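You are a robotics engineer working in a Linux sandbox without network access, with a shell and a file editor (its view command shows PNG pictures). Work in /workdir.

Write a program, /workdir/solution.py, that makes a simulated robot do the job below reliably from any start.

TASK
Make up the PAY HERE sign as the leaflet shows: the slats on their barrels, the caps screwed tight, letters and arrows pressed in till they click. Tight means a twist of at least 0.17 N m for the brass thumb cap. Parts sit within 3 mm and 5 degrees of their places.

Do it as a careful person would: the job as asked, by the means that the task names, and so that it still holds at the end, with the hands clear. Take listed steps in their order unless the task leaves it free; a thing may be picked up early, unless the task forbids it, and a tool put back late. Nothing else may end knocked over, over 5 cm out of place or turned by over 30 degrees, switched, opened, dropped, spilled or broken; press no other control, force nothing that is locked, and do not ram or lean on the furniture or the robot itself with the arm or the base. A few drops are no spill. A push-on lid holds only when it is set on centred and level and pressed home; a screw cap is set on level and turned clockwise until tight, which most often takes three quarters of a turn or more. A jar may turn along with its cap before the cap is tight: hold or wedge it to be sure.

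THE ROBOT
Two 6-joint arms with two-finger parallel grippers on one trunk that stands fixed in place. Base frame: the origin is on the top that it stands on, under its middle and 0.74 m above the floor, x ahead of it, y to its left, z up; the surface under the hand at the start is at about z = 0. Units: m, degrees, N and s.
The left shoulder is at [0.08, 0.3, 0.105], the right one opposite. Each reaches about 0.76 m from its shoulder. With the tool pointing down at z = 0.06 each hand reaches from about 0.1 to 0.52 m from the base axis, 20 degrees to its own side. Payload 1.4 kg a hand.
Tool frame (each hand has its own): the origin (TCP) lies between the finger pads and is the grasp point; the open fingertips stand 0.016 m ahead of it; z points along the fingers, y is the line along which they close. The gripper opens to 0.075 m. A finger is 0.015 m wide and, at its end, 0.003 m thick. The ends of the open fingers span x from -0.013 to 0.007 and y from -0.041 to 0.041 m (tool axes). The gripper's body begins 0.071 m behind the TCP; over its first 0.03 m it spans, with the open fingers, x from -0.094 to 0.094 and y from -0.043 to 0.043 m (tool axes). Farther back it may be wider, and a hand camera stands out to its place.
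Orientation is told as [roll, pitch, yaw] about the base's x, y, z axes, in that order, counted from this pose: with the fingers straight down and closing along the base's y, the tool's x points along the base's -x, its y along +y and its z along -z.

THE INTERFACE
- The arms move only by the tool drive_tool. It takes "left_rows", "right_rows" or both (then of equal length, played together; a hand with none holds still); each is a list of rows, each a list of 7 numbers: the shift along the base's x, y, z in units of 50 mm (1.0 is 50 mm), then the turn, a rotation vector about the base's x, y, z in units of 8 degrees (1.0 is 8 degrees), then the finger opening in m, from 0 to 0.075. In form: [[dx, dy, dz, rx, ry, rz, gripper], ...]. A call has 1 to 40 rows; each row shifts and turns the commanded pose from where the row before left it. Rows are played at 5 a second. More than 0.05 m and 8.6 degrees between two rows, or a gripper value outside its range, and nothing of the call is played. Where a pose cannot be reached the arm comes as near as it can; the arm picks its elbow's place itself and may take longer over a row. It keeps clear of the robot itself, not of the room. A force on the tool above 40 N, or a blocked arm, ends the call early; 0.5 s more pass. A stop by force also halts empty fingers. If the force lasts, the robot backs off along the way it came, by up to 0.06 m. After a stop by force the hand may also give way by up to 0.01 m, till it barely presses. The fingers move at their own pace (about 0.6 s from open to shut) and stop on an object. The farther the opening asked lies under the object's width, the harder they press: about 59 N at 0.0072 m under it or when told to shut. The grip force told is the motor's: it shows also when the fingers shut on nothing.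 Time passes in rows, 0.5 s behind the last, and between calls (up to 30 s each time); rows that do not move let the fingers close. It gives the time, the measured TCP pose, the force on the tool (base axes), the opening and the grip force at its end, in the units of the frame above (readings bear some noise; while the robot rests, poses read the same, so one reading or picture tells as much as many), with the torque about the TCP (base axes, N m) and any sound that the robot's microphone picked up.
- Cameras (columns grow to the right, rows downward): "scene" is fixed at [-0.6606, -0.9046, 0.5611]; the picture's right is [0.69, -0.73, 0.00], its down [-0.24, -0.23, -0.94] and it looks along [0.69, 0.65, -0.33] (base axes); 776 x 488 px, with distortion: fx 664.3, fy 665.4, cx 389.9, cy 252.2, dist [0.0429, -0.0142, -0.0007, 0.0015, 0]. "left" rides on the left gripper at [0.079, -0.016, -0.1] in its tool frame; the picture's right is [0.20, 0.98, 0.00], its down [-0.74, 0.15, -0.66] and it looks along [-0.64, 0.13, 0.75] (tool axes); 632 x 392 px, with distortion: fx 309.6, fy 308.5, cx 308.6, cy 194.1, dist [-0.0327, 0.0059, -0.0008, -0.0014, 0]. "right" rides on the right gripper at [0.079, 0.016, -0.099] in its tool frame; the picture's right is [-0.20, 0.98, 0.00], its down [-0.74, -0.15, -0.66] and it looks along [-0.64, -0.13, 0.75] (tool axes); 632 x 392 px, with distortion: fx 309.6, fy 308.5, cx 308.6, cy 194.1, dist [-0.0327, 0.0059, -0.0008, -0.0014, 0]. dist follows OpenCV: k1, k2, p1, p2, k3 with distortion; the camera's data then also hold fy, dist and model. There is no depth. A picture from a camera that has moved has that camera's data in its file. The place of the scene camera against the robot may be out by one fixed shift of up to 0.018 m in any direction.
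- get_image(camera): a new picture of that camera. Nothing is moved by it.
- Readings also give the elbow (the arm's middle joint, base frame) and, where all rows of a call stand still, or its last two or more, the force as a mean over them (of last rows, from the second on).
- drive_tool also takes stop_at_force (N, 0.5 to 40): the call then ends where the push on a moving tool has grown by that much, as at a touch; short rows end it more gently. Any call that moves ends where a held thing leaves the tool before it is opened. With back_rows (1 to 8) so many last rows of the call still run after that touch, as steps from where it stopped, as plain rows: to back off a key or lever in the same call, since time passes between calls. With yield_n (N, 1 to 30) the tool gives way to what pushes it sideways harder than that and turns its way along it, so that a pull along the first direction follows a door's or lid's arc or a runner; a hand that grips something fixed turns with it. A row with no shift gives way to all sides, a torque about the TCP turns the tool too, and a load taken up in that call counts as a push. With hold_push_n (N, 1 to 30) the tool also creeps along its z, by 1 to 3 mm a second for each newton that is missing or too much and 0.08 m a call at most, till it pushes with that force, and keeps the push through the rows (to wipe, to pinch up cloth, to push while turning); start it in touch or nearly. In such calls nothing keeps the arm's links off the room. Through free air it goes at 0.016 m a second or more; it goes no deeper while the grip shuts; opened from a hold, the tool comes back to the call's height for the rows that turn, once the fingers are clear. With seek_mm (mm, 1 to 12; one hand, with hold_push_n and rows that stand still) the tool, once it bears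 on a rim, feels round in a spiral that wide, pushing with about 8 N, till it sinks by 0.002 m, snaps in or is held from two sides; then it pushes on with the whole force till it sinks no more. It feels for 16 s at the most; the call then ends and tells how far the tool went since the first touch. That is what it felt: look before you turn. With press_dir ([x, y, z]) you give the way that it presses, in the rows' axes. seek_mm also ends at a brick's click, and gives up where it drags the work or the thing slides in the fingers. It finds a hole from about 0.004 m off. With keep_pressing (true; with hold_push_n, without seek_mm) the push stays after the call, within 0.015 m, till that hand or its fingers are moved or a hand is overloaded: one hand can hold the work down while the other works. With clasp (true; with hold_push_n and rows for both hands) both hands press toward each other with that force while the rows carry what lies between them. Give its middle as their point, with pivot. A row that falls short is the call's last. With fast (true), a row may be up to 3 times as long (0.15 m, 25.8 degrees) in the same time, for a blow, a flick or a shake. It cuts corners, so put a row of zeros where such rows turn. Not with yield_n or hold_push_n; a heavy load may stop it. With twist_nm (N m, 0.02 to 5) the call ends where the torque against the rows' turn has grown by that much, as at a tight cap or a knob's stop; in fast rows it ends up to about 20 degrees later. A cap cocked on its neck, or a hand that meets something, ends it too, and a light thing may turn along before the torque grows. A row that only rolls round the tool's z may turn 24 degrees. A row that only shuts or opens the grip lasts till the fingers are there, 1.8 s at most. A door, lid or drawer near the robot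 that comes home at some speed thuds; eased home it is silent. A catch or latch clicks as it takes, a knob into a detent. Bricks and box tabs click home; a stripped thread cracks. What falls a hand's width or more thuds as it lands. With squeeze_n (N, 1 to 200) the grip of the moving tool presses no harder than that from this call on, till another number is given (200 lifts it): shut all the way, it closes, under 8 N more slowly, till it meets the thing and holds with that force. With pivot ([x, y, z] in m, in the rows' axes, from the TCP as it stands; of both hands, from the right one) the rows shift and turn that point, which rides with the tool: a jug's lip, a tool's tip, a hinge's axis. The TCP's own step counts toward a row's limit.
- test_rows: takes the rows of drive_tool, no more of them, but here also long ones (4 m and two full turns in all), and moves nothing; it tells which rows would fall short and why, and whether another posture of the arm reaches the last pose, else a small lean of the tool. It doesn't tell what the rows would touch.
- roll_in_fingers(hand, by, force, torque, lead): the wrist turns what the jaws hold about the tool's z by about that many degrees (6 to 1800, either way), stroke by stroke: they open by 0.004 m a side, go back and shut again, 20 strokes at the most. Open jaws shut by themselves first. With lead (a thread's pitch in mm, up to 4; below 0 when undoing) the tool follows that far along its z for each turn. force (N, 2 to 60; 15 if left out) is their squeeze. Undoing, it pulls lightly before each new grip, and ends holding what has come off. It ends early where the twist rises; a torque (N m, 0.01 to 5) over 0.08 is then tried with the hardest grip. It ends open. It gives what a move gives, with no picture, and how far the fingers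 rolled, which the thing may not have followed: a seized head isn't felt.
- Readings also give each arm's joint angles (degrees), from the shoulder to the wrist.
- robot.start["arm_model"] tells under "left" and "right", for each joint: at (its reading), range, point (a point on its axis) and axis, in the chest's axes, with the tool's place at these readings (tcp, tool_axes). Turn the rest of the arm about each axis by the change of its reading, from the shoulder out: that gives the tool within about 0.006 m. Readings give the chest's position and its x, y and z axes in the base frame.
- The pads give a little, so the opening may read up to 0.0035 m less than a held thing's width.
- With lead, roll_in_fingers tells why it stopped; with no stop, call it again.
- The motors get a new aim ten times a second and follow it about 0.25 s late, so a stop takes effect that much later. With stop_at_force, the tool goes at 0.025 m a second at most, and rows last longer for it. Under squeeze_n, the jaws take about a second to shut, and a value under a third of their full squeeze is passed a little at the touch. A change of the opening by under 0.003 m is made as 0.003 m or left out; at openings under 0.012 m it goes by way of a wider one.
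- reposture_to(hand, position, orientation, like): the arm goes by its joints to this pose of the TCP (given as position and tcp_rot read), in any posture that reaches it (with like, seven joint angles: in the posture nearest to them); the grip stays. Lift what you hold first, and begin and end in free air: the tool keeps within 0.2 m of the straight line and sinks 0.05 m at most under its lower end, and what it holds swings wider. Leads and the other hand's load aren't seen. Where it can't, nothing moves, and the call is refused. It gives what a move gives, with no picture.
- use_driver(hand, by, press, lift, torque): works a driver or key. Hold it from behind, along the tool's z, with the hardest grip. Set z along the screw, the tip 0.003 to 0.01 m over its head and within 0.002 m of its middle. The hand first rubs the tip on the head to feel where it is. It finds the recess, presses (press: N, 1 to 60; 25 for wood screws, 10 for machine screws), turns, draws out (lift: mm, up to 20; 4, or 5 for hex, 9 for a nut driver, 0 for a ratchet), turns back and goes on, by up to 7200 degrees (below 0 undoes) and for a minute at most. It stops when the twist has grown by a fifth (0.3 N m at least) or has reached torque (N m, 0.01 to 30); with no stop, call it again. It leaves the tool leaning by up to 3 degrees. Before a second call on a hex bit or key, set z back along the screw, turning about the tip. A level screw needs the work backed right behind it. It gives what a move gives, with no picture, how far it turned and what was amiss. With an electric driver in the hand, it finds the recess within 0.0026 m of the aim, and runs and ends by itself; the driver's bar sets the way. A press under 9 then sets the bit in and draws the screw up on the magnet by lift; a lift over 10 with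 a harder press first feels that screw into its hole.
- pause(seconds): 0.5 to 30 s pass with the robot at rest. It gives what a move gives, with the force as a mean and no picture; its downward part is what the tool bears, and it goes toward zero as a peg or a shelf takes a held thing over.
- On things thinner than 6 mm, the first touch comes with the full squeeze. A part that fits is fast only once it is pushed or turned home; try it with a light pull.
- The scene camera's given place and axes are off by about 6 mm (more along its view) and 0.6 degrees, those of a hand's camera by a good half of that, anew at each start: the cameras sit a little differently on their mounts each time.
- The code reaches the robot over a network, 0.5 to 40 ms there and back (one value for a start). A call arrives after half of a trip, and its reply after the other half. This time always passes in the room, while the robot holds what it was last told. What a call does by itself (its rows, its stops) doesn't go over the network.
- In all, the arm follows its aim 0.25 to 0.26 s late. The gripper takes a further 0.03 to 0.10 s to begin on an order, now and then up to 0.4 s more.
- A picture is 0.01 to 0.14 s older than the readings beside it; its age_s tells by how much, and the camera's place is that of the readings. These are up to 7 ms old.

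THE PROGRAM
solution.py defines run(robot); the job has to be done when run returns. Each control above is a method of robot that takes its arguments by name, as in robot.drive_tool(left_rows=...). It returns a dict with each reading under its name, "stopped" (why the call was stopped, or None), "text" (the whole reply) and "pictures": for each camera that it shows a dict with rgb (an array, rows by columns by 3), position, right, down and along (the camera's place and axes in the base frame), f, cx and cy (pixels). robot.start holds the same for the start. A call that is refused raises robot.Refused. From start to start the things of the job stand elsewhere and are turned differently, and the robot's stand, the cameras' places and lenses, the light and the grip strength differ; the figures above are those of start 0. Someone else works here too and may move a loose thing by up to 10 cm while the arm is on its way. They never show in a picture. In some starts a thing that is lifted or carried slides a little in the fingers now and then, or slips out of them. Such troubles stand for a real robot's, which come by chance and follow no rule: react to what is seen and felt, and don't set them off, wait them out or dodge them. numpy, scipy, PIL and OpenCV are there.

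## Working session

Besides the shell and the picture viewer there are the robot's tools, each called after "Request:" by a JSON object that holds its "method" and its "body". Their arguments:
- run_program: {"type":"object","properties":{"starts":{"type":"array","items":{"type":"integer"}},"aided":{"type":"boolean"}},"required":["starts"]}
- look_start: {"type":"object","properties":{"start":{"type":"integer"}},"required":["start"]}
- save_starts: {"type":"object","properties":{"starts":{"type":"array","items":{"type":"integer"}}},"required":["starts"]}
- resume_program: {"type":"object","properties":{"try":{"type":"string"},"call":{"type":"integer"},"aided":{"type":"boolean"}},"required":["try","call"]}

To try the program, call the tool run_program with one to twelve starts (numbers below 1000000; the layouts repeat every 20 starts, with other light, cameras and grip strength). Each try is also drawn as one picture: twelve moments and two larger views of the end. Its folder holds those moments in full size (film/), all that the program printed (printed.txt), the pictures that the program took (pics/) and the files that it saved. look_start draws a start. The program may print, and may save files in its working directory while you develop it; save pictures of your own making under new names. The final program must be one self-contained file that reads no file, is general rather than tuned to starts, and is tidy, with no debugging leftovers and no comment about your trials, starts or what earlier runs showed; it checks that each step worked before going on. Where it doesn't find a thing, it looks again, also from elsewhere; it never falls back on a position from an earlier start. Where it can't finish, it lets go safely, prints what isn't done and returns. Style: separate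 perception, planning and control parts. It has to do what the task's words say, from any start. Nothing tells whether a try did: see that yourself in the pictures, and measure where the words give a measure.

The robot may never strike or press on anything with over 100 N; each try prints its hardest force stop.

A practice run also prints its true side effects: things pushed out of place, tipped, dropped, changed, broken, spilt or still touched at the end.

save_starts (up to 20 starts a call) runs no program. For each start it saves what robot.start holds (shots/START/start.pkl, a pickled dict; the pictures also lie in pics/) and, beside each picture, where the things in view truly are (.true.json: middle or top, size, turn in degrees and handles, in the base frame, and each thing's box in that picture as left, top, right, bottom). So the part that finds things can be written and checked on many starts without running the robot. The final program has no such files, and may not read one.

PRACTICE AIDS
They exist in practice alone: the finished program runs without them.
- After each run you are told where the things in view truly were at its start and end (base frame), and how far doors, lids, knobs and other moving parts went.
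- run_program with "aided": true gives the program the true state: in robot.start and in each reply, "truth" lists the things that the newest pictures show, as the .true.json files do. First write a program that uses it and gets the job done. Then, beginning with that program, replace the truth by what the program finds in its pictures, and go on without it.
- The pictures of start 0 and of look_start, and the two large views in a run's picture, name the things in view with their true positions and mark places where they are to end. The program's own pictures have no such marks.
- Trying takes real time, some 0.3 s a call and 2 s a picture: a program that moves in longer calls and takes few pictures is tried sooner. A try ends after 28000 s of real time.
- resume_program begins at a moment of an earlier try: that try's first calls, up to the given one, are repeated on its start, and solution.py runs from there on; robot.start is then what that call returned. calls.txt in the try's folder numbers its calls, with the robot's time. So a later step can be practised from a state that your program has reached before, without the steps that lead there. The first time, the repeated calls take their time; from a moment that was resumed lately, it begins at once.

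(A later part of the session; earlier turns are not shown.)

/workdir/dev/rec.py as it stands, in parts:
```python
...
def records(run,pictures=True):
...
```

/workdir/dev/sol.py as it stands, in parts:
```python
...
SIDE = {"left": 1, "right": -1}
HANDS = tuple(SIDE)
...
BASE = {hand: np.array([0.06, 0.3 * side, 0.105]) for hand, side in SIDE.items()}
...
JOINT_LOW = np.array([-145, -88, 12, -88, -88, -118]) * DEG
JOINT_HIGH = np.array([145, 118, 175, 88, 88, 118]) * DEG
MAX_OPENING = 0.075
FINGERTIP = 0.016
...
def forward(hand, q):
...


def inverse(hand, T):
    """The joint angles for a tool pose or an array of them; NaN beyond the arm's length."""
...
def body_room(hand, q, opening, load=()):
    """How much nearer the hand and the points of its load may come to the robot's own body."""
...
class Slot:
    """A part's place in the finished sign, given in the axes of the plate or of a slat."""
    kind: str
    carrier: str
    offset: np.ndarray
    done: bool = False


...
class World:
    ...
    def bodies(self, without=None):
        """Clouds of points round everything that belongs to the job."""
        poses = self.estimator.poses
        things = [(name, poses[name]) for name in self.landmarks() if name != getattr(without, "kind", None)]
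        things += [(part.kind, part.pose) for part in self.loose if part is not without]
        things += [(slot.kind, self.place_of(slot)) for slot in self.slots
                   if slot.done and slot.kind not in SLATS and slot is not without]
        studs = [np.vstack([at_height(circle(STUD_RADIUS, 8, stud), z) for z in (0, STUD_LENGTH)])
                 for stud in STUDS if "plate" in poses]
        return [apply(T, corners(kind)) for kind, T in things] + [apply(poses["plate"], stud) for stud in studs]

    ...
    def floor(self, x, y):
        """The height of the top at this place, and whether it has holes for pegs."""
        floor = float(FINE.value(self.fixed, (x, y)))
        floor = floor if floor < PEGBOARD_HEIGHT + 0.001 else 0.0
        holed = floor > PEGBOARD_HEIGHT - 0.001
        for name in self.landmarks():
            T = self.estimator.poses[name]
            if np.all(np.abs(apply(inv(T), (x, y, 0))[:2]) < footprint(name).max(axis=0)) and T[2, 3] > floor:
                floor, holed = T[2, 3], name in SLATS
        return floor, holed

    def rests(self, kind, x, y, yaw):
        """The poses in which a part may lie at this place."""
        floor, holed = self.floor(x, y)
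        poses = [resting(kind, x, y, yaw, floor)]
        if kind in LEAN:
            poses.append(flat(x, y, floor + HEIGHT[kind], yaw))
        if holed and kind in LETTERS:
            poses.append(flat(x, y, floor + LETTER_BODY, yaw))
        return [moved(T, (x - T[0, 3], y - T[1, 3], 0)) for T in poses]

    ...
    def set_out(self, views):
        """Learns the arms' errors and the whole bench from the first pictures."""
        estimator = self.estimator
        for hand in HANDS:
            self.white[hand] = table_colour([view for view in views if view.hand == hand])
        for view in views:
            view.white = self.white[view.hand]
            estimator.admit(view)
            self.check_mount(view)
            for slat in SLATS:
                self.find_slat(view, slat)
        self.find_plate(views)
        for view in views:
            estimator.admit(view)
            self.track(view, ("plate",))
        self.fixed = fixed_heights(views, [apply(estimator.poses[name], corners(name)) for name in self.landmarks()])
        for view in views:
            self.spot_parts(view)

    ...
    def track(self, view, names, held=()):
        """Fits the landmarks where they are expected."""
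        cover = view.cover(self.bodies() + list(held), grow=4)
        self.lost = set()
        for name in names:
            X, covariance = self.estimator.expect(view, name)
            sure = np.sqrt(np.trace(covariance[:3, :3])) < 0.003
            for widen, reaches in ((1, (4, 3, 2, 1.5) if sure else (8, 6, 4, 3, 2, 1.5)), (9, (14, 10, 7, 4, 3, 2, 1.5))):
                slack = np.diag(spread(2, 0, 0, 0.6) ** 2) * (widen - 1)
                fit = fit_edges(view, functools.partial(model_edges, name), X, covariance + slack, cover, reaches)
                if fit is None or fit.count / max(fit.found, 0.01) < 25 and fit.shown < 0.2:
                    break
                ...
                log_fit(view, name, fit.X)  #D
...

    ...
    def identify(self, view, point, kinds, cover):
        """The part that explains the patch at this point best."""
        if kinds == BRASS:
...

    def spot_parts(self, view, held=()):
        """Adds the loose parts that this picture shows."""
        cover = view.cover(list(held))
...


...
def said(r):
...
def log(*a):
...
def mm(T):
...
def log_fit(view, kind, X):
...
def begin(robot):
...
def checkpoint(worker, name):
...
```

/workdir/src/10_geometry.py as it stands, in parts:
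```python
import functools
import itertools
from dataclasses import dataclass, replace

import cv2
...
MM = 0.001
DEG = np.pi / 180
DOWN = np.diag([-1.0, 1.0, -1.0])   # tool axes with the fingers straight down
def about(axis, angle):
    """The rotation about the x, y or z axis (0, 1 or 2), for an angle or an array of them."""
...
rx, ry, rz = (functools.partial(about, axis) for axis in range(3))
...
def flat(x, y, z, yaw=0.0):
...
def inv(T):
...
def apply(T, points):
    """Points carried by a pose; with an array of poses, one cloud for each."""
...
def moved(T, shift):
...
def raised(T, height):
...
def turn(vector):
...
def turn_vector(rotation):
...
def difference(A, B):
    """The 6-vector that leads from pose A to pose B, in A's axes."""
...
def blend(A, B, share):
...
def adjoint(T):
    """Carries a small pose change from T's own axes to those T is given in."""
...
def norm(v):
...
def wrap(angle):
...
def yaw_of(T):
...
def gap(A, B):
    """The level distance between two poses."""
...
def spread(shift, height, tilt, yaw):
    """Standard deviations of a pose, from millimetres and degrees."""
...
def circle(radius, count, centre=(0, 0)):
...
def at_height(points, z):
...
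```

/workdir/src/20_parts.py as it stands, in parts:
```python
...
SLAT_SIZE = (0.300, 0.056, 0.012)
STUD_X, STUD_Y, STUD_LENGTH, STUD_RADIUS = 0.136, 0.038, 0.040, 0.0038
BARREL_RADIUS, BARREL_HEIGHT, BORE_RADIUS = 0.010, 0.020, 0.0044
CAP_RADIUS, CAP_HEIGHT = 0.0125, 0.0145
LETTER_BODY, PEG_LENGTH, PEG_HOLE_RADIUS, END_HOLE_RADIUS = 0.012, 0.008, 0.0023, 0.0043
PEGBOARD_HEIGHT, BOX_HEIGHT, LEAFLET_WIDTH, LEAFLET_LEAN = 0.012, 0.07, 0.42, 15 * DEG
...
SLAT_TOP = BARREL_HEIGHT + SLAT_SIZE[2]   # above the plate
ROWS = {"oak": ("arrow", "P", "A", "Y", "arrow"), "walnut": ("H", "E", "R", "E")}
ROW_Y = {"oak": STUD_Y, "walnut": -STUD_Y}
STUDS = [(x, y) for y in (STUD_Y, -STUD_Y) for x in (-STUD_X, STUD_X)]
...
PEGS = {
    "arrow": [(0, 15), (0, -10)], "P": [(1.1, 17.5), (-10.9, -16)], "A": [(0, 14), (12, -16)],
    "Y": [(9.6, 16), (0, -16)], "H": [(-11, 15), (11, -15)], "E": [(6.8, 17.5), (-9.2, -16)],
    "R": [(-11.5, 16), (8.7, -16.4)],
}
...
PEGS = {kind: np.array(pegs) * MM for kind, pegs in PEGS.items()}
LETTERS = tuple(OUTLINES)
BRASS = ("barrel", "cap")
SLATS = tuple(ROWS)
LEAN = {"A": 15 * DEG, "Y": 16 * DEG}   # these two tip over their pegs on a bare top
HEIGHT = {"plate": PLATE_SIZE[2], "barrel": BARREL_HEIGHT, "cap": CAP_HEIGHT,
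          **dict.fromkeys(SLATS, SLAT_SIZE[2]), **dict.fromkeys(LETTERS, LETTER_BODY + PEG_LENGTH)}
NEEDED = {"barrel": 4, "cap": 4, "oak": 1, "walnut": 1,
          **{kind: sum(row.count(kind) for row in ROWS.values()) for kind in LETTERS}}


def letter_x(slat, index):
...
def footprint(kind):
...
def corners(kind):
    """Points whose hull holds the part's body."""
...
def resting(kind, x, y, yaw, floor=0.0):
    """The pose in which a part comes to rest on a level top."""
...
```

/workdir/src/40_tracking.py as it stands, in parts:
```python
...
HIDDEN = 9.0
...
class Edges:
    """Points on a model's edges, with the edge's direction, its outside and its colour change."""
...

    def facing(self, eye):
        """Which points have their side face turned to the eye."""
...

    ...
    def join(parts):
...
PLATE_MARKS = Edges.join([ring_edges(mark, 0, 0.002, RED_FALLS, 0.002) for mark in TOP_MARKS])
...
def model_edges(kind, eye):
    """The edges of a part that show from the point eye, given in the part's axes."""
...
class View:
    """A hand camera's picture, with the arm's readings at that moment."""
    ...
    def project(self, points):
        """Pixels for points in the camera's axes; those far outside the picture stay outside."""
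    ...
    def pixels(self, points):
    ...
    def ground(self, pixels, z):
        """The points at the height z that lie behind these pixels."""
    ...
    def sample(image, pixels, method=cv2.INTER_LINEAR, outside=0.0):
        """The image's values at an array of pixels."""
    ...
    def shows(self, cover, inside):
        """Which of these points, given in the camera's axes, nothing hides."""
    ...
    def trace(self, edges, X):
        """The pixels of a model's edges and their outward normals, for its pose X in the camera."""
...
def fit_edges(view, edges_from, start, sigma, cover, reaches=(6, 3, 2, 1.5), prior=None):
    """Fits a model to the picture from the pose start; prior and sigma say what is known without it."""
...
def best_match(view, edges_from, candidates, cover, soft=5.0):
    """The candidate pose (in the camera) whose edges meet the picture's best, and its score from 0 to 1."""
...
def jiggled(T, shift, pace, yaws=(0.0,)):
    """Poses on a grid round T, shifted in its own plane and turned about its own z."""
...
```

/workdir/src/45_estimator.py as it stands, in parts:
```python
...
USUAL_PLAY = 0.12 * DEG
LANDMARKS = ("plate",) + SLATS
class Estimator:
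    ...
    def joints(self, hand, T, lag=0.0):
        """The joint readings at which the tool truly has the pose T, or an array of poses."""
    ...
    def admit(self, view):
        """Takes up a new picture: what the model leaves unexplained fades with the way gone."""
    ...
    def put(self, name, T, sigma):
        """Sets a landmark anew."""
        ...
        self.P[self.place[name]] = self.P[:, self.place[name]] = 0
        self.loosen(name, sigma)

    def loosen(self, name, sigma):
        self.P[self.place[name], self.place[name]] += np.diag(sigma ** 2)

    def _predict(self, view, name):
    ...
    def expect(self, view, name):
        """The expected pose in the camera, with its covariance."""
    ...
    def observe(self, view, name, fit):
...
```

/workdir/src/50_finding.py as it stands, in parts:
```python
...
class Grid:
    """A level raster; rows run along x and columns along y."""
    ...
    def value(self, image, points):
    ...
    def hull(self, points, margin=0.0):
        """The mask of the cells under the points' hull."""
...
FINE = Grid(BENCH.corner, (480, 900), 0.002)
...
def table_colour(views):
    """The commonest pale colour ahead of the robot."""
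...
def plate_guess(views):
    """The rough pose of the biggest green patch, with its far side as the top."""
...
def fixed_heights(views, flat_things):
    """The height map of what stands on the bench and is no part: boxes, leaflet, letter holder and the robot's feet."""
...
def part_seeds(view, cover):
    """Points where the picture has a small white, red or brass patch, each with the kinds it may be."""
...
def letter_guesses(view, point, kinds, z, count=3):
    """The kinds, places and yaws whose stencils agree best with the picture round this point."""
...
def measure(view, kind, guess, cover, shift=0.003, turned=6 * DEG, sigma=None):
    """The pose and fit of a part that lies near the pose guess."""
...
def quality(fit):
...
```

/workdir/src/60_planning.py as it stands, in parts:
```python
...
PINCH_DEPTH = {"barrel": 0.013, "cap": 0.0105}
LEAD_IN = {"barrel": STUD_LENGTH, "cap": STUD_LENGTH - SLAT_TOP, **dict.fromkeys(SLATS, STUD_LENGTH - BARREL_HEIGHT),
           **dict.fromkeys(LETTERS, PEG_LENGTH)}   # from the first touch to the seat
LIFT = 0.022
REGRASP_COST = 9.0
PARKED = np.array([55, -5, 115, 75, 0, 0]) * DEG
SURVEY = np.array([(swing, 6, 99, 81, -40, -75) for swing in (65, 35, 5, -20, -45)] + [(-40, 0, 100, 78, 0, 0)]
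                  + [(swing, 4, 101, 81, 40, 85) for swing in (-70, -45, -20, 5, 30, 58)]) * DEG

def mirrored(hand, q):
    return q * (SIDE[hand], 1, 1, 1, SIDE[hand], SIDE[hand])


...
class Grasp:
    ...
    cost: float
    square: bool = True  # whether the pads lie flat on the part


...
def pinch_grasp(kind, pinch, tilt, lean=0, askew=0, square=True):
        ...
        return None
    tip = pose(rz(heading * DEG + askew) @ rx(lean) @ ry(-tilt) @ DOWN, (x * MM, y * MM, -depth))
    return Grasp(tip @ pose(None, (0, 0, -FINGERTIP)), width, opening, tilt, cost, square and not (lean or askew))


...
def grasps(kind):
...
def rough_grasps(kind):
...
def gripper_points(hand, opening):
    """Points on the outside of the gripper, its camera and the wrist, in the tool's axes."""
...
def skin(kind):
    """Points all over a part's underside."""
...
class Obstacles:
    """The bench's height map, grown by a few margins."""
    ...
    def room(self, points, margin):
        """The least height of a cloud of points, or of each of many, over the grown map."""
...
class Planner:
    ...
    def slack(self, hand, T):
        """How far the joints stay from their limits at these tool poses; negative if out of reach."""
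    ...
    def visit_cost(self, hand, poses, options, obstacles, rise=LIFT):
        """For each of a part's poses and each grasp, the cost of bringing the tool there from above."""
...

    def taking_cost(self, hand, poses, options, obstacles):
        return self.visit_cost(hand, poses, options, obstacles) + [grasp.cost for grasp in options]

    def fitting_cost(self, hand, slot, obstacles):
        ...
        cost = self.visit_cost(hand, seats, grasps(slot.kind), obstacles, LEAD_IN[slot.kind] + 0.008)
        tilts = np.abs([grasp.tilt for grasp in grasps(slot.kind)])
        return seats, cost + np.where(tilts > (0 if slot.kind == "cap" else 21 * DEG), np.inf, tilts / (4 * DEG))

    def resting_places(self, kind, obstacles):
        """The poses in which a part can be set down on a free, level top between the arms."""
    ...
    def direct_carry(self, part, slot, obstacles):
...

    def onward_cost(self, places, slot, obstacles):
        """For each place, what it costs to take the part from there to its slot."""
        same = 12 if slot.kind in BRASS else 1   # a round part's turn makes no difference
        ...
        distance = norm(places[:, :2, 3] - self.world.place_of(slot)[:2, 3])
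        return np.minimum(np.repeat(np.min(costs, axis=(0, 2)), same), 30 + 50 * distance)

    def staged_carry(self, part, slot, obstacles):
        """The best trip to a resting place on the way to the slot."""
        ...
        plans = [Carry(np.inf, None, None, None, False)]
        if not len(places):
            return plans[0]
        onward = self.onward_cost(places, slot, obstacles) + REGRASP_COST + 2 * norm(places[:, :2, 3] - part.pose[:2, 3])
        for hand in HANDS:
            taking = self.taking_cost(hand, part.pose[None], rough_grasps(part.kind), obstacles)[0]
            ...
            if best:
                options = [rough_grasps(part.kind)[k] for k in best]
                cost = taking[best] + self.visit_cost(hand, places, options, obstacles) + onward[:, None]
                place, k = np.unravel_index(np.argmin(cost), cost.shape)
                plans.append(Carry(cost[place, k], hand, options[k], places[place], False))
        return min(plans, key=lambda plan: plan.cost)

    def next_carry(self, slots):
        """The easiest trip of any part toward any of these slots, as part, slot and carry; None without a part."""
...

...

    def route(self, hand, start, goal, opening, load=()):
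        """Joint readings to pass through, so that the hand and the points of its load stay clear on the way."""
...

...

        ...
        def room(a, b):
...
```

View /workdir/start0/pics/000_scene.png

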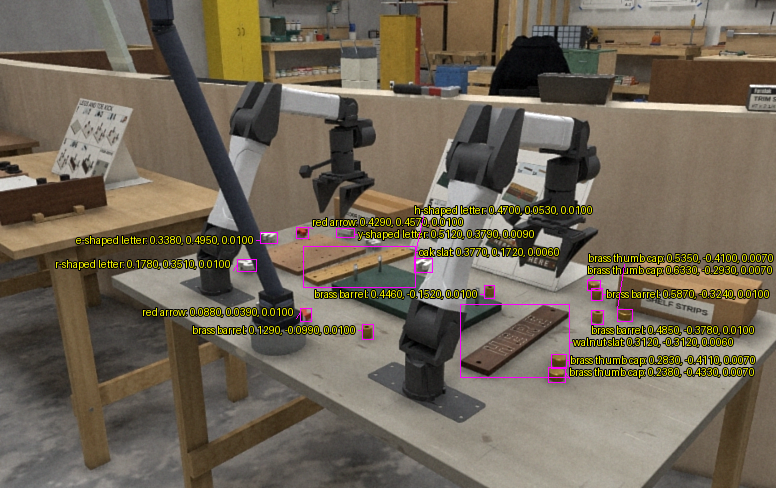

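```bash
cd /workdir && cat dev/exp2.py; grep -v "track" runs/009_start3/log.txt | cut -c1-200 | head -90
```

```text
import traceback
def run(robot):
    robot=begin(robot); W=Worker(robot); W.survey(); w=W.world
    log([(p.kind,round(p.quality,2)) for p in w.loose])
    for n,slot in enumerate(w.slots):
      if n in (0,4,6,10): checkpoint(W,str(n))
      for attempt in range(3):
       arm=None
       try:
        if slot.kind in SLATS: parts=[Part(slot.kind,w.estimator.poses[slot.kind])]
        else: parts=[p for p in w.loose if p.kind==slot.kind]
        if not parts: break
        part=min(parts,key=lambda p:gap(p.pose,w.place_of(slot)))
        cost,hand,grasp,goal,final=W.planner.transfer(part,slot)
        log('PLAN',slot.kind,hand,cost,final,'tilt',grasp.tilt/DEG,'width',grasp.width*1000)
        if cost>45: break
        arm=W.arms[hand]
        hold=W.take(arm,part,grasp)
        if not final:
            W.travel(arm,hold.tool_for(raised(goal,0.02)),hold); W.feel(hold,W.look(arm,hold))
            arm.go(hold.tool_for(raised(goal,0.003))); r=arm.press(3); log('setdown',mm(difference(goal,hold.pose)),said(r))
            T=hold.pose; arm.grip(grasp.opening); arm.go(raised(arm.pose,0.035))
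            part.pose=resting(part.kind,*T[:2,3],yaw_of(T),goal[2,3]-HEIGHT[part.kind])
            if part.kind in SLATS: w.estimator.put(part.kind,part.pose,spread(3,0.3,0.1,2)); w.lifted.discard(part.kind)
            else: w.loose.append(part)
            W.relocate(arm,part)
            continue
        rel=inv(w.place_of(slot))@goal; seat=lambda:w.place_of(slot)@rel; lead=LEAD_IN[slot.kind]
        W.travel(arm,hold.tool_for(raised(seat(),lead+0.012)),hold)
        W.aim(hold,seat,lead+0.004)
        force={'barrel':6,'cap':5,'oak':8,'walnut':8}.get(slot.kind,20)
        t=r0=None
        r=arm.press(force,seek_mm=3); log('seek',slot.kind,mm(difference(seat(),hold.pose)),'F',arm.force,'M',arm.moment*100,'t',r['t'],said(r))
        try: W.feel(hold,W.look(arm,hold)); log('after',mm(difference(seat(),hold.pose)))
        except Setback: pass
        if slot.kind=='cap':
            for k in range(3):
                r=robot.roll_in_fingers(hand=hand,by=720,force=20,torque=0.25,lead=1.25); arm.note(r); arm.asked_opening=arm.opening
                log('roll',mm(difference(seat(),hold.pose)),'w',arm.opening*1000,'F',arm.force,'M',arm.moment*100,'t',r['t'],said(r)); W.look(arm,hold)
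                if 'twist' in r['text'] or 'tight' in r['text']: break
        T=hold.pose
        arm.grip(grasp.opening); arm.go(raised(arm.pose,0.035 if slot.kind!='barrel' else 0.05)); slot.done=True
        if slot.kind in SLATS: w.estimator.put(slot.kind,T,spread(2,3,1,1)); w.lifted.discard(slot.kind)
        view=W.look(arm)
        if slot.kind in SLATS: log('CHECK',mm(difference(seat(),w.estimator.poses[slot.kind])),w.lost)
        else:
            T,fit=measure(view,slot.kind,seat(),view.cover(w.bodies(without=slot)),0.003,sigma=spread(3,4,3,5)); log('CHECK',quality(fit),mm(difference(seat(),T)))
        break
       except Setback as e:
        log('SETBACK',e); arm.grip(0.06); arm.go(raised(arm.pose,0.04)); 
        if slot.kind in SLATS: return
        if part in w.loose: w.loose.remove(part)
        w.spot_parts(W.look(arm))
       except Exception:
        log(traceback.format_exc()); return
    for a in W.arms.values(): W.park(a)
c52 [('P', 0.99), ('E', 0.98), ('Y', 1.0), ('R', 0.98), ('H', 1.0), ('A', 1.0), ('E', 0.98), ('arrow', 0.96), ('barrel', 0.98), ('arrow', 0.98), ('cap', 0.85), ('cap', 0.97), ('barrel', 0.94), ('barre
c52 CHECKPOINT 0
c52 PLAN barrel right 0.83 True tilt 0.00 width 20.00
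c54 relocate barrel q 0.84 (0.88, 1.0, 11) [ 0.1  0.1 -0.   1.5  0.3 -2. ]
c56 relocate barrel q 0.79 (0.84, 1.0, 19) [ -0.1  -0.4   0.5  -0.2  -0.1 -10. ]
c59 at grasp [-0.1  0.3 -0.5 -0.2 -0.1  0.2] F [ 1.4 -0.3  0.6]
c60 gripped 18.80 of 20.00 52.10 [-0.4 -0.1  0.4 -0.1 -0.1  0.1] F [ 1.  -0.2  0.5]
c62 feel barrel (0.65, 0.59, 8) [-0.5 -0.2  0.1  0.1  0.1 -0. ] w 18.80
c64 feel barrel (0.72, 0.6, 6) [-0.2 -0.1  0.3  0.   0.3  0. ] w 18.80
c64 aim [-0.3  1.2 14.1 -0.1 -0.6  0.2] lag 1.00 lost set()
c68 feel barrel (0.85, 0.59, 1) [-0.1 -0.   0.  -0.2  0.2  0. ] w 18.80
c68 aim [ 0.1  0.5 -1.  -0.3  0.3 -0.1] lag -1.00 lost set()
c69 seek barrel [ 0.8 -0.6 -2.2 -0.5 -0.7 -0.1] F [-3.5 -2.9  7.4] M [-8.  5.  0.] t 114.10 the right tool went since the first touch: [0.0002, 0.0004, 0.0]
c70 feel barrel (0.61, 0.58, 1) [-0.1  0.   0.4 -0.1 -0.5  0. ] w 18.60
c70 after [ 0.5  0.5 -0.9 -0.  -0.4  0. ]
c73 CHECK 0.65 [ 0.9 -0.5  0.6  0.1 -0.  -0. ]
c73 PLAN barrel right 0.73 True tilt 0.00 width 20.00
c75 relocate barrel q 0.90 (0.92, 1.0, 4) [ 0.3  0.6  0.1  0.9 -0.4 -0.2]
c77 relocate barrel q 0.89 (0.94, 1.0, 12) [-0.8 -0.5  0.4  0.3  0.3 -5.8]
c81 at grasp [-0.4 -0.4 -1.8  0.2 -0.3 -0.1] F [ 0.4 -0.3  0.1]
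c84 gripped 18.60 of 20.00 52.20 [ 0.5 -0.1  0.9 -0.1  0.2 -0. ] F [1.  0.  0.2]
c86 feel barrel (0.65, 0.58, 8) [-0.6 -0.1  0.2 -0.1 -0.3  0. ] w 18.60
c88 feel barrel (0.71, 0.58, 8) [ 0.1 -0.  -0.1  0.   0.2  0. ] w 18.60
c88 aim [ 0.9 -0.4 12.1  0.   0.  -0.1] lag 1.00 lost set()
c92 feel barrel (0.86, 0.58, 10) [-0.   0.   0.1 -0.1  0.1  0. ] w 18.60
c92 aim [-0.8 -0.3 -1.2 -0.2  0.4  0. ] lag -1.00 lost set()
c93 seek barrel [ 1.3 -1.1  0.2 -1.1  0.5 -0.8] F [-1.9  0.5  7.5] M [9. 1. 4.] t 155.90 the right tool went since the first touch: [0.0001, -0.0001, 0.0001]
c94 feel barrel (0.62, 0.57, 9) [-0.7 -0.1  0.9 -0.2 -0.4  0. ] w 18.60
c94 after [ 0.6  0.   0.1 -1.1  0.7 -0.3]
c97 CHECK 0.57 [-0.  -0.8  1.   0.4  0.  -0.3]
c97 PLAN barrel right 0.77 True tilt 0.00 width 20.00
c99 relocate barrel q 0.87 (0.91, 1.0, 12) [-0.7 -0.8 -0.1  1.4  0.8 -5.4]
c101 relocate barrel q 0.78 (0.84, 1.0, 21) [ -0.3  -0.1   0.5  -0.2   0.1 -13. ]
c104 at grasp [ 1.  -0.9 -2.6 -0.   0.1  0.1] F [2.8 0.4 0. ]
c107 gripped 18.20 of 20.00 52.40 [-0.4 -0.4  0.9  0.2 -0.2 -0.2] F [ 0.8  0.  -0.6]
c109 feel barrel (0.76, 0.58, 19) [-0.3 -0.1  1.2 -0.1  0.5  0. ] w 18.20
c111 feel barrel (0.75, 0.59, 8) [-0.4 -0.1  0.6  0.1  0.3  0. ] w 18.20
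c111 aim [-1.   1.2 12.4 -0.2 -0.4  0. ] lag 1.00 lost set()
c115 feel barrel (0.84, 0.58, 2) [-0.3 -0.1  0.4 -0.1  0.2  0. ] w 18.20
c115 aim [ 0.3 -0.3 -1.  -0.2  0.4 -0. ] lag -0.47 lost set()
c116 seek barrel [-0.2 -0.4 -0.2 -0.  -0.2  0.2] F [-1.   0.5 -0.7] M [-1.  1. -2.] t 181.20 the right tool went since the first touch: [-0.0005, -0.0002, -0.0277] | stopped in row 3 (right hand): it 
c117 feel barrel (0.71, 0.58, 4) [ 0.2  0.2 -0.2  0.5 -0.3 -0. ] w 18.20
c117 after [-0.4  0.6  0.1  0.8 -0.7 -0. ]
c120 CHECK 0.62 [ 0.   0.4  0.4  0.5 -0.1 -0.2]
c120 PLAN barrel right 0.83 True tilt 0.00 width 20.00
c122 relocate barrel q 0.88 (0.92, 1.0, 13) [-1.6 -1.1  0.   1.   0.  -7.6]
c124 relocate barrel q 0.83 (0.85, 1.0, 10) [ -0.5  -0.6  -0.2   0.1   0.1 -13. ]
c126 at grasp [ 0.7 -0.6 -2.4  0.1 -0.3  0.1] F [ 0.6 -0.9  0.6]
c129 gripped 18.40 of 20.00 52.50 [ 0.3 -0.3  0.5 -0.1 -0.1 -0. ] F [ 0.8 -0.9  1.2]
c131 feel barrel (0.61, 0.58, 8) [-1.5 -0.2  0.2 -0.   0.3  0. ] w 18.40
c133 feel barrel (0.83, 0.56, 8) [ 0.6  0.  -0.8 -0.1 -0.2 -0. ] w 18.40
c133 aim [-1.5 -0.4 13.7 -0.5  0.  -0.3] lag 1.00 lost set()
c135 feel barrel (0.85, 0.56, 5) [ 0.5  0.1 -0.6  0.2 -0.1 -0. ] w 18.40
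c135 aim [-0.2 -0.4  0.6  0.2 -0.2  0.3] lag -1.00 lost set()
c136 seek barrel [ 1.7 -0.5  0.2  0.3  0.8 -0.2] F [-1.1  2.   7.6] M [-8. -7.  5.] t 222.30 the right tool went since the first touch: [0.0004, -0.0002, 0.0001]
c137 feel barrel (0.71, 0.56, 5) [-0.5 -0.1  0.5 -0.3 -0.1  0. ] w 18.40
c137 after [ 1.1  0.3  0.5  0.4  0.9 -0.1]
c140 CHECK 0.56 [ 0.5 -0.1  0.2  0.5 -0.4 -1.3]
c140 CHECKPOINT 4
c140 PLAN oak right 2.02 True tilt 0.00 width 56.00
c148 at grasp [ 0.6 -1.2 -5.3  0.5  0.5 -0.1] F [1.6 2.9 0.4]
c150 gripped 55.40 of 56.00 52.50 [-0.1 -0.2 -0.4 -0.   0.2  0.1] F [2.  0.9 1.3]
c152 feel oak (0.9, 0.49, 1) [ 0.8 -0.2 -0.1  0.2 -0.1  0. ] w 55.40
c152 route right 1 1 spare -20.86
c154 feel oak (0.91, 0.49, 0) [-0.   0.   0.   0.1 -0.   0. ] w 55.40
c154 aim [-3.1  1.5  9.   0.  -0.2  0.5] lag -1.00 lost set()
c158 feel oak (0.91, 0.49, 0) [ 0.  0. -0.  0.  0.  0.] w 55.40
c158 aim [-1.3  0.7  1.6  0.4  0.5 -0.3] lag -0.87 lost set()
c162 feel oak (0.91, 0.49, 0) [-0. -0.  0.  0. -0. -0.] w 55.40
c162 aim [ 0.1 -0.9 -0.4 -0.3 -0.1  0.1] lag -1.00 lost set()
c163 seek oak [-1.   0.7 -1.8  0.4 -0.9 -0.2] F [-1.9 -3.2  7.9] M [28.  4. 14.] t 269.30 the right tool went since the first touch: [0.0004, 0.0, -0.0004]
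c164 feel oak (0.91, 0.48, 1) [ 0.1 -0.  -0.2 -0.4 -1.3 -0.3] w 55.40
c164 after [-1.2  0.9 -0.1 -0.2  0.3  0.2]
c167 CHECK [-0.2  0.7  0.5 -0.3  0.2  0.1] set()
c167 PLAN walnut right 9.84 False tilt 0.00 width 56.00
c175 at grasp [ 0.5 -0.1 -3.4 -0.  -0.3 -0. ] F [-0.5  0.2  0.7]
c178 gripped 55.40 of 56.00 51.40 [0.4 0.4 1.2 0.1 0.2 0.1] F [-0.4  0.2  0.9]
c180 feel walnut (0.92, 0.48, 3) [-0.4 -0.1  0.9 -0.3 -0.6  0.1] w 55.40
c182 feel walnut (0.94, 0.48, 0) [-0.1 -0.   0.1  0.  -0.1 -0. ] w 55.40
c184 setdown [ 0.6 -1.8 -0.6 -0.1 -0.1  0. ] 
c187 PLAN walnut right 0.73 True tilt 0.00 width 56.00
c193 at grasp [-0.9  1.1 -0.1  0.1 -0.3  0. ] F [ 0.1 -0.3 -0.7]
c196 gripped 55.40 of 56.00 51.60 [ 0.6 -0.3  1.3  0.1  0.2  0.2] F [ 0.2  0.  -0.6]
c198 feel walnut (0.91, 0.48, 1) [-0.3 -0.2  0.3 -0.1 -0.1 -0.1] w 55.40
c198 route right 1 1 spare -5.55
c200 feel walnut (0.88, 0.48, 1) [-0.3 -0.2  0.3 -0.1 -0.3 -0.2] w 55.40
c200 aim [ 0.9  1.  11.7 -1.3  0.5 -0.1] lag 1.00 lost set()
c202 feel walnut (0.91, 0.48, 0) [ 0.1 -0.  -0.  -0.  -0.1  0. ] w 55.40
c202 aim [-0.  -0.1 -0.1 -0.2  0.   0.4] lag 1.00 lost set()
c203 seek walnut [-1.3  1.2 -1.3  0.3  0.   0.1] F [-0.3 -3.2  7.1] M [20.  6.  5.] t 335.20 the right tool went since the first touch: [0.0001, 0.0, -0.0002]
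```

```bash
cd /workdir && grep TRIAL runs/010_start6/log.txt | cut -c1-220 | head -14; grep TRIAL runs/010_start1/log.txt | cut -c1-220 | head -24; grep TRIAL runs/010_start3/log.txt | cut -c1-220 | head -16
```

```text
c81 TRIAL P 0.00 aim [0.3 0.4 2.2 0.2 0.2 0.3] down [ 1.1 -0.8 -1.   0.1 -0.2 -0.1] [-0.5  2.   2.7] A [-0.  -0.8 -5.1  0.1  0.2 -0.2] [ 0.1  0.  -0.1] 4 
c89 TRIAL P 1.00 aim [0.  3.4 3.1 0.3 0.1 0.1] down [ 1.2  1.5 -0.3 -0.2 -0.3  0.1] [1.2 1.5 4. ] A [ 0.6  0.2 -6.3  0.  -0.  -0.2] [ 0.7 -0.4  0. ] 4 
c97 TRIAL P 2.00 aim [2.3 1.4 2.7 0.4 0.3 0.4] down [ 3.6  1.  -0.3 -0.1 -0.6  0.2] [ 0.3 -0.7  4.4] A [ 3.8  0.1 -0.4 -0.2 -0.4 -0.1] [ 1.7 -0.9  4.7] 5 
c105 TRIAL P 3.00 aim [ 1.5  0.5  2.1 -0.1  0.2 -0.2] down [ 1.5  0.3 -1.1 -0.1  0.4 -0.3] [ 0.5 -0.3  2.2] A [ 2.   0.5 -5.8  0.   0.4 -0.3] [ 0.8 -1.3  0.6] 4 
c113 TRIAL P 0.00 aim [-1.6  0.2  1.9 -0.1 -0.  -0. ] down [-1.1 -0.2 -0.7 -0.   0.1 -0.1] [ 0.6 -0.7  3.5] B [ 0.3 -1.  -1.3  0.1  1.  -0.1] [-0.9  0.5  3. ] 17 
c121 TRIAL P 1.00 aim [-0.1  1.2  3.1  0.3  0.  -0.1] down [ 1.  -0.5 -0.9 -0.2 -0.3 -0.1] [-0.4  0.4  1.5] B [-0.2  0.8 -6.6 -0.  -0.4 -0.1] [ 0.1 -0.2  0.3] 6 
c129 TRIAL P 2.00 aim [-0.6 -2.3  3.4 -0.2 -0.2  0.2] down [-0.3 -2.6 -0.4 -0.2 -0.2  0.1] [0.8 0.3 4.1] B [ 0.6  1.8 -6.3 -1.5  0.5  0. ] [-0.2  0.6 -0.5] 11 
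c136 TRIAL P 3.00 aim [ 1.3 -4.   2.5 -0.   0.1  0.4] down [ 2.  -4.1 -0.4 -0.2 -0.3  0.2] [ 1.  -0.6  4.8] B [ 2.5  1.4 -6.4 -0.5  1.2 -0.4] [ 0.8  0.9 -0.1] 15 
c144 TRIAL P 0.00 aim [-1.4 -0.4  3.  -0.3 -0.   0.1] down [-0.8 -1.  -0.8 -0.2 -0.1  0. ] [-0.4  0.6  2.9] C [-0.6 -2.  -0.7 -0.2  0.2 -0.2] [ 4.3 -1.6  5.4] 4 
c151 TRIAL P 1.00 aim [-0.6  0.1  2.8 -0.3  0.1  0.1] down [ 1.2 -0.3 -1.6 -0.5 -0.3  0.1] [-0.7 -0.3  2. ] C [ 1.6  0.2 -7.  -0.1 -0.1 -0.1] [ 0.2 -0.2  0.8] 4 
c159 TRIAL P 2.00 aim [ 1.2 -0.6  3.1  0.2  0.   0.1] down [ 2.6 -1.7 -1.1 -0.  -0.5  0. ] [0.7 0.6 2.4] C [ 2.9 -2.8 -1.  -0.4 -0.6 -0.2] [ 1.4 -1.7  3.2] 4 
c166 TRIAL P 3.00 aim [2.  0.2 3.1 0.  0.  0.3] down [ 4.5 -0.8 -0.5 -0.4 -0.2 -0.2] [-0.2 -0.3  2.6] C [ 4.6 -1.3 -0.6 -0.6 -0.1 -0.3] [ 0.9 -0.8  4.2] 4 
c174 TRIAL P 0.00 aim [-0.3 -0.3  3.5 -0.1 -0.4  0.2] down [ 0.1 -0.4 -1.4 -0.2 -0.5 -0.2] [0.3 0.  2.8] A [-0.9  0.2 -6.  -0.1 -0.  -0.3] [ 1.3 -0.3 -1. ] 4 
c182 TRIAL P 1.00 aim [ 2.2 -0.1  3.9 -0.  -0.2  0.3] down [ 1.5  0.  -0.3 -0.1 -0.   0.1] [ 1.8 -0.5  4.1] A [ 1.   0.9 -6.5  0.3  0.6  0. ] [ 2.8 -1.5  0.9] 5 
c190 TRIAL P 2.00 aim [ 0.1 -3.2  2.7 -0.1  0.1 -0. ] down [ 1.1 -3.5 -0.5 -0.2 -0.1 -0. ] [ 0.8 -1.4  3.8] A [ 1.9 -3.2 -0.7 -0.1 -0.3 -0.4] [ 0.6 -0.5  4. ] 5 
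c197 TRIAL P 3.00 aim [-0.1  3.1  2.7  0.1  0.3  0.2] down [ 0.9  2.7 -0.2 -0.2 -0.3 -0. ] [ 0.4 -1.2  3.8] A [ 1.4  2.8 -0.2 -0.5 -0.4 -0.2] [0.5 0.  3.4] 4 
```

```bash
cd /workdir/dev && cat t8.py; python3 t8.py 009_start1 009_start3 009_start5 009_start7 2>&1 | cut -c1-330 | grep -v "first touch: [^|]*$" | head -40; python3 - <<'E'
from rec import *
for i,(n,k,r) in enumerate(records('009_start3',False)):
    if 'snap' in r.get('text',''):
        print({a:b for a,b in r.items() if a not in('pictures','text')}); break
E
```

```text
import sys,numpy as np
from rec import *
import collections
for run in sys.argv[1:]:
  seen=collections.Counter()
  for i,(n,k,r) in enumerate(records(run,False)):
    if 'left_position' not in r: continue
    keep=' | '.join(l for l in r['text'].splitlines() if not l.startswith(('t:','left_','right_','chest','stops so','left joints','right joints','the left tool went','the right tool went','fingers','strokes')))
    if keep and 'sank' not in keep and i:
        h='left' if 'left_rows' in k else 'right'
        key=keep[:50]; seen[key]+=1
        if seen[key]<3: print(run,i,h,r[h+'_joint angles'],keep[:260])
009_start3 208 right [8.2, -33.4, 0.0, 138.9, 73.1, 89.2, 25.4] right hand out of reach, approached as far as the arm can: row 15 (row 15: the arm would meet the robot's body; short by 0.008 m and 7.0 degrees)
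009_start3 210 right [7.8, -33.9, 0.0, 140.2, 72.4, 89.2, 25.7] right hand out of reach, approached as far as the arm can: row 1 (row 1: the arm would meet the robot's body; short by 0.007 m and 1.0 degrees)
009_start3 568 left [75.6, -30.5, 0.0, 137.5, 72.2, 88.3, -46.8] left hand out of reach, approached as far as the arm can: row 1 (row 1: the arm would meet the robot's body; short by 0.009 m and 0.0 degrees)
009_start3 570 left [75.5, -30.5, 0.0, 137.7, 72.0, 88.3, -46.8] left hand out of reach, approached as far as the arm can: row 1 (row 1: the arm would meet the robot's body; short by 0.009 m and 0.0 degrees)
009_start5 227 right [-54.8, -5.6, 0.0, 115.0, 75.2, 89.9, 0.0] stopped: the grip shut on nothing
009_start5 229 right [-54.8, -5.6, 0.0, 115.0, 75.2, 89.9, 0.0] stopped: the jaws are shut, and hold nothing
009_start5 231 right [-54.8, -5.7, 0.0, 115.0, 75.2, 89.9, 0.0] stopped: the jaws are shut, and hold nothing
009_start5 238 left [87.9, 49.1, 0.0, 51.0, 80.1, 89.0, -96.5] left hand out of reach, approached as far as the arm can: row 3 (row 3: the arm would meet the robot's body; short by 0.008 m and 0.0 degrees)
009_start5 240 left [87.9, 49.1, 0.0, 51.0, 80.1, 89.0, -96.6] left hand out of reach, approached as far as the arm can: row 1 (row 1: the arm would meet the robot's body; short by 0.012 m and 0.0 degrees)
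009_start5 305 right [48.9, 18.3, 0.0, 88.9, 71.3, 87.8, 117.2] stopped: the grip shut on nothing
009_start7 71 left [14.9, 1.8, 0.0, 113.4, 62.5, 93.6, -89.8] left hand out of reach, approached as far as the arm can: row 1 (row 1: the arm can't take that pose from this posture; short by 0.0 m and 3.0 degrees)
{'stopped': 'stopped in row 3 (left hand): it sank and bears again, or is held from two sides; the commanded pose is now the measured one', 't': 813.6, 'left_position': [0.2992, -0.0456, 0.0725], 'left_tcp_rot': [1.2, -1.7, -90.1], 'left_ft_force': [1.0, -2.2, 2.5], 'left_mean force': [-0.57, -0.14, 8.78], 'left_moment': [-0.04, 0.02, -0.06], 'left_width': 0.0428, 'left_grasp_force': 51.1, 'left_joint angles': [58.5, 41.9, 0.0, 59.0, 77.0, 90.1, -31.5], 'left_elbow': [0.163, 0.1331, 0.302], 'right_position': [0.1665, -0.4505, 0.1007], 'right_tcp_rot': [-0.4, 5.0, -55.0], 'right_ft_force': [-0.5, 0.8, -0.6], 'right_mean force': [0.49, -0.41, 0.2], 'right_moment': [-0.01, 0.0, 0.01], 'right_width': 0.026, 'right_grasp_force': 0.1, 'right_joint angles': [-54.5, -4.6, 0.0, 115.6, 74.0, 90.4, 0.5], 'right_elbow': [0.059, -0.2991, 0.368], "left joints allow a turn about the tool's z of": [80.0, -150.0], 'the left tool went since the first touch': [0.0004, -0.0013, -0.0077], 'chest position': [0.0003, -0.0, 0.105], 'chest axes': [[1.0, 0.0, 0.0], [0.0, 1.0, 0.0], [0.0, 0.0, 1.0]], 'heard': 'snap', 'stops so far': 1, 'stopped in row 3 (left hand)': 'it sank and bears again, or is held from two sides; the commanded pose is now the measured one'}
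```

```bash
cd /workdir && cp -r src tmp/src_before_skills && python3 - <<'E'
import re
def sub(path, old, new, count=1):
    s=open(path).read(); assert s.count(old)>=1, (path, old[:60]); open(path,'w').write(s.replace(old,new,count))
sub('src/40_tracking.py','''    def facing(self, eye):''','''    def placed(self, T):
        return Edges(apply(T, self.points), self.along @ T[:3, :3].T, self.outward @ T[:3, :3].T, self.mix)

    def facing(self, eye):''')
sub('src/45_estimator.py','''        self.loosen(name, sigma)

    def loosen(self, name, sigma):
        self.P[self.place[name], self.place[name]] += np.diag(sigma ** 2)
''','''        self.loosen([name], sigma)

    def loosen(self, names, sigma):
        """Allows for these landmarks having moved, all as one."""
        share = np.zeros((len(self.P), 6))
        for name in names:
            share[self.place[name]] = adjoint(inv(self.poses[name]) @ self.poses[names[0]]) * sigma
        self.P += share @ share.T
''')
s=open('src/50_finding.py').read().rstrip()+'''


PAD_MIDDLE = pose(None, (0, 0, 0.011))


def in_fingers(view, kind, last, anchor, firm=True):
    """How a held part sits in the tool's axes, and whether it has slid from the pose anchor; None if it is not seen."""
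    edges_from, cover, camera = functools.partial(outline_edges, kind), view.cover(grow=2), inv(view.mount)

    def fit_from(start, prior, sigma):
        lever = adjoint(inv(prior) @ PAD_MIDDLE) * np.r_[sigma[:3] * MM, sigma[3:] * DEG]
        return fit_edges(view, edges_from, camera @ start, lever @ lever.T, cover, (6, 4, 3, 2, 1.5), camera @ prior)

    def merit(fit):
        return fit.found - 0.003 * fit.strain if fit and fit.found > 0.5 else -1

    loose = np.array([3, 0.4, 3, 0.6, 6, 0.8] if firm else [3, 1.5, 3, 6, 6, 6])
    steady = fit_from(last, anchor, np.array([1, 0.4, 0.6, 0.6, 1.5 if kind in SLATS + tuple(LEAN) else 0.7, 0.8]) if firm else loose)
    slid = None
    if merit(steady) < 0.88:
        swings = np.linspace(-1, 1, 13) * (9 if kind in SLATS else 24) * DEG
        slides = np.array([pose(ry(swing), (x * MM, 0, z * MM)) for x in range(-9, 10) for swing in swings for z in range(-6, 7, 2)])
        start = inv(camera) @ best_match(view, edges_from, camera @ PAD_MIDDLE @ slides @ inv(PAD_MIDDLE) @ last, cover)[0]
        slid = fit_from(start, blend(start, last, 0.3), loose)
    log('    in_fingers', kind, *[f and (round(f.found, 2), round(f.strain)) for f in (steady, slid)], slid and mm(difference(PAD_MIDDLE, view.mount @ slid.X @ inv(last) @ PAD_MIDDLE)))  #D
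    if merit(slid) > max(merit(steady) + 0.15, 0.6):
        return view.mount @ slid.X, True
    return (view.mount @ steady.X, False) if merit(steady) > 0.3 else None


'''
open('src/50_finding.py','w').write(s)
E
cat > src/55_world.py <<'E'
# =====================================================================
# Perception: the state of the bench
# =====================================================================

@dataclass(eq=False)
class Slot:
    """A part's place in the finished sign, given in the axes of the plate or of a slat."""
    kind: str
    carrier: str
    offset: np.ndarray
    done: bool = False


@dataclass(eq=False)
class Part:
    kind: str
    pose: np.ndarray
    quality: float = 1.0


def sign_steps():
    """The places of the sign, step by step in the leaflet's order."""
    return [[Slot("barrel", "plate", flat(*stud, BARREL_HEIGHT)) for stud in STUDS],
            [Slot(slat, "plate", flat(0, ROW_Y[slat], SLAT_TOP)) for slat in SLATS],
            [Slot("cap", "plate", flat(*stud, SLAT_TOP + CAP_HEIGHT)) for stud in STUDS],
            *([Slot(kind, slat, flat(letter_x(slat, i), 0, LETTER_BODY)) for i, kind in enumerate(ROWS[slat])]
              for slat in SLATS)]


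SPOTS = Grid(np.array([-0.09, -0.81]), (28, 55), 0.03).points(0.01).reshape(-1, 3)
SPOTS = SPOTS[np.min([norm(SPOTS - base) for base in BASE.values()], axis=0) < 0.64]


def clearness(view, camera, cover):
    """How well each spot of the bench would show, from 0 to 1, if this view's camera had that pose."""
    inside = apply(inv(camera), SPOTS)
    free = (view.sample(cover, view.project(inside), cv2.INTER_NEAREST, HIDDEN) < HIDDEN) & (inside[:, 2] > 0.02)
    return free * (camera[2, 3] > 0.55 * norm(inside)) * np.clip((0.55 - norm(inside)) / 0.2, 0, 1)


class World:
    def __init__(self):
        self.estimator = Estimator()
        self.steps = sign_steps()
        self.slots = sum(self.steps, [])
        self.loose = []                     # small parts that lie about
        self.astray = set(LANDMARKS)        # landmarks that are in the fingers or have to be looked for
        self.seen, self.lost = set(), set()  # landmarks that the last picture showed, or should have shown
        self.doubt = np.ones(len(SPOTS))    # for each spot, how likely it hides something
        self.fixed = np.zeros(FINE.shape, np.float32)
        self.white, self.last_view = {}, {}

    # ----- what is where

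    def place_of(self, slot):
        return self.estimator.poses[slot.carrier] @ slot.offset

    def landmarks(self):
        return [name for name in LANDMARKS if name not in self.astray]

    def sign(self):
        """The landmarks that are one piece with the plate."""
        return ["plate"] + [slot.kind for slot in self.slots if slot.done and slot.kind in SLATS]

    def studs(self):
        return [apply(self.estimator.poses["plate"],
                      np.vstack([at_height(circle(STUD_RADIUS, 8, stud), z) for z in (0, STUD_LENGTH)]))
                for stud in STUDS if "plate" in self.estimator.poses]

    def bodies(self, without=None):
        """Clouds of points round everything that belongs to the job."""
        things = [(name, self.estimator.poses[name]) for name in self.landmarks() if name != getattr(without, "kind", None)]
        things += [(part.kind, part.pose) for part in self.loose if part is not without]
        things += [(slot.kind, self.place_of(slot)) for slot in self.slots if slot.done and slot.kind not in SLATS]
        return [apply(T, corners(kind)) for kind, T in things] + self.studs()

    def heights(self, without=None):
        heights = self.fixed.copy()
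        for body in self.bodies(without):
            area = FINE.hull(body)
            heights[area] = np.maximum(heights[area], body[:, 2].max())
        return heights

    def stock(self):
        """The parts that are known to lie about."""
        return self.loose + [Part(name, self.estimator.poses[name]) for name in self.landmarks() if name not in self.sign()]

    def missing(self):
        """The kinds of which too few have been found."""
        wanted = Counter(slot.kind for slot in self.slots if not slot.done)
        return set(wanted - Counter(part.kind for part in self.stock())) | (self.astray & {"plate"})

    def floor(self, x, y, without=None):
        """The height of the top at this place, and whether it has holes for pegs."""
        floor = float(FINE.value(self.fixed, (x, y)))
        floor = floor if floor < PEGBOARD_HEIGHT + 0.001 else 0.0
        holed = floor > PEGBOARD_HEIGHT - 0.001
        for name in set(self.landmarks()) - {without}:
            T = self.estimator.poses[name]
            if np.all(np.abs(apply(inv(T), (x, y, 0))[:2]) < footprint(name).max(axis=0)) and T[2, 3] > floor:
                floor, holed = T[2, 3], name in SLATS
        return floor, holed

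    def rests(self, kind, x, y, yaw):
        """The poses in which a part may lie at this place."""
        floor, holed = self.floor(x, y, kind)
        poses = [resting(kind, x, y, yaw, floor)]
        if kind in LEAN:
            poses.append(flat(x, y, floor + HEIGHT[kind], yaw))
        if holed and kind in LETTERS:
            poses.append(flat(x, y, floor + LETTER_BODY, yaw))
        return [moved(T, (x - T[0, 3], y - T[1, 3], 0)) for T in poses]

    def heights_in(self, slot, T):
        """How high a part with the pose T stands over its seat, at each of its holes or pegs."""
        points = [(-STUD_X, 0), (STUD_X, 0)] if slot.kind in SLATS else PEGS.get(slot.kind, [(0, 0)])
        return apply(inv(self.place_of(slot)) @ T, at_height(points, 0))[:, 2]

    def sits_in(self, slot, T):
        """Whether a part with the pose T has gone onto the studs or into the holes of this slot."""
        T_in_slot = inv(self.place_of(slot)) @ T
        order = {"H": 2, "barrel": 360, "cap": 360}.get(slot.kind, 1)
        return (norm(T_in_slot[:2, 3]) < 0.0035 and abs(wrap(yaw_of(T_in_slot) * order)) < order * 5 * DEG
                and np.all(np.abs(self.heights_in(slot, T)) < LEAD_IN[slot.kind] - 0.0015))

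    # ----- changes

    def remove(self, part):
        if part.kind in LANDMARKS:
            self.astray.add(part.kind)
        elif part in self.loose:
            self.loose.remove(part)

    def add(self, part):
        if part.kind in SLATS:
            self.estimator.put(part.kind, part.pose, spread(2, 2, 0.6, 1))
            self.astray.discard(part.kind)
        else:
            self.loose.append(part)

    def fill(self, slot, part):
        slot.done = True
        if part in self.loose:
            self.loose.remove(part)

    def mislay(self, part, where):
        """Notes that a thing has to be looked for, most likely near this point."""
        self.remove(part)
        self.doubt += 0.1 + 6 * np.exp(-0.5 * (norm(SPOTS[:, :2] - where[:2]) / 0.08) ** 2)

    # ----- plate and slats

    def set_out(self, views):
        """Learns the arms' errors and the whole bench from the first pictures."""
        estimator = self.estimator
        for hand in HANDS:
            self.white[hand] = table_colour([view for view in views if view.hand == hand])
        for view in views:
            view.white, self.last_view[view.hand] = self.white[view.hand], view
            estimator.admit(view)
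            self.check_mount(view)
            for slat in SLATS:
                self.find_slat(view, slat)
        self.find_plate(views)
        for view in views:
            estimator.admit(view)
            self.track(view, set(self.landmarks()) & {"plate"})
        self.fixed = fixed_heights(views, [apply(estimator.poses[name], corners(name)) for name in self.landmarks()])
        for view in views:
            self.spot_parts(view)

    def check_mount(self, view):
        X, covariance = self.estimator.expect(view, None)
        fit = fit_edges(view, functools.partial(finger_edges, opening=view.opening), X, covariance,
                        np.full(view.rgb.shape[:2], -1, np.float32), (10, 6, 3, 2, 1.5))
        if fit and fit.found > 0.88:
            self.estimator.observe(view, None, replace(fit, weight=fit.weight / 3, misfit=fit.misfit / 3))

    def find_slat(self, view, slat):
        fit = find_slat(view, slat, view.cover())
        if fit is None:
            return False
        if slat in self.astray or self.estimator.surprise(view, slat, fit) > 80:
            T = view.camera @ fit.X
            self.estimator.put(slat, flat(*T[:2, 3], SLAT_SIZE[2], yaw_of(T)), spread(50, 0.1, 0.03, 10))
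            self.astray.discard(slat)
        self.estimator.observe(view, slat, fit)
        return True

    def find_plate(self, views):
        guess = plate_guess(views)
        if guess is None:
            return
        marks = [sum(best_match(view, lambda eye: PLATE_MARKS, inv(view.camera) @ jiggled(T, 0.008, 0.001), view.cover())[1] ** 3
                     for view in views) for T in (guess, guess @ pose(rz(np.pi)))]
        self.estimator.put("plate", guess @ pose(rz(np.pi * (marks[1] > 1.5 * marks[0]))), spread(0, 0.1, 0.03, 0))
        for slot in self.slots:
            if slot.kind in self.sign():
                self.estimator.put(slot.kind, self.place_of(slot), spread(0.7, 0.3, 0.1, 0.3))
        self.estimator.loosen(self.sign(), spread(5, 0, 0, 1.5))
        self.astray.discard("plate")

    def edges_of(self, name, eye):
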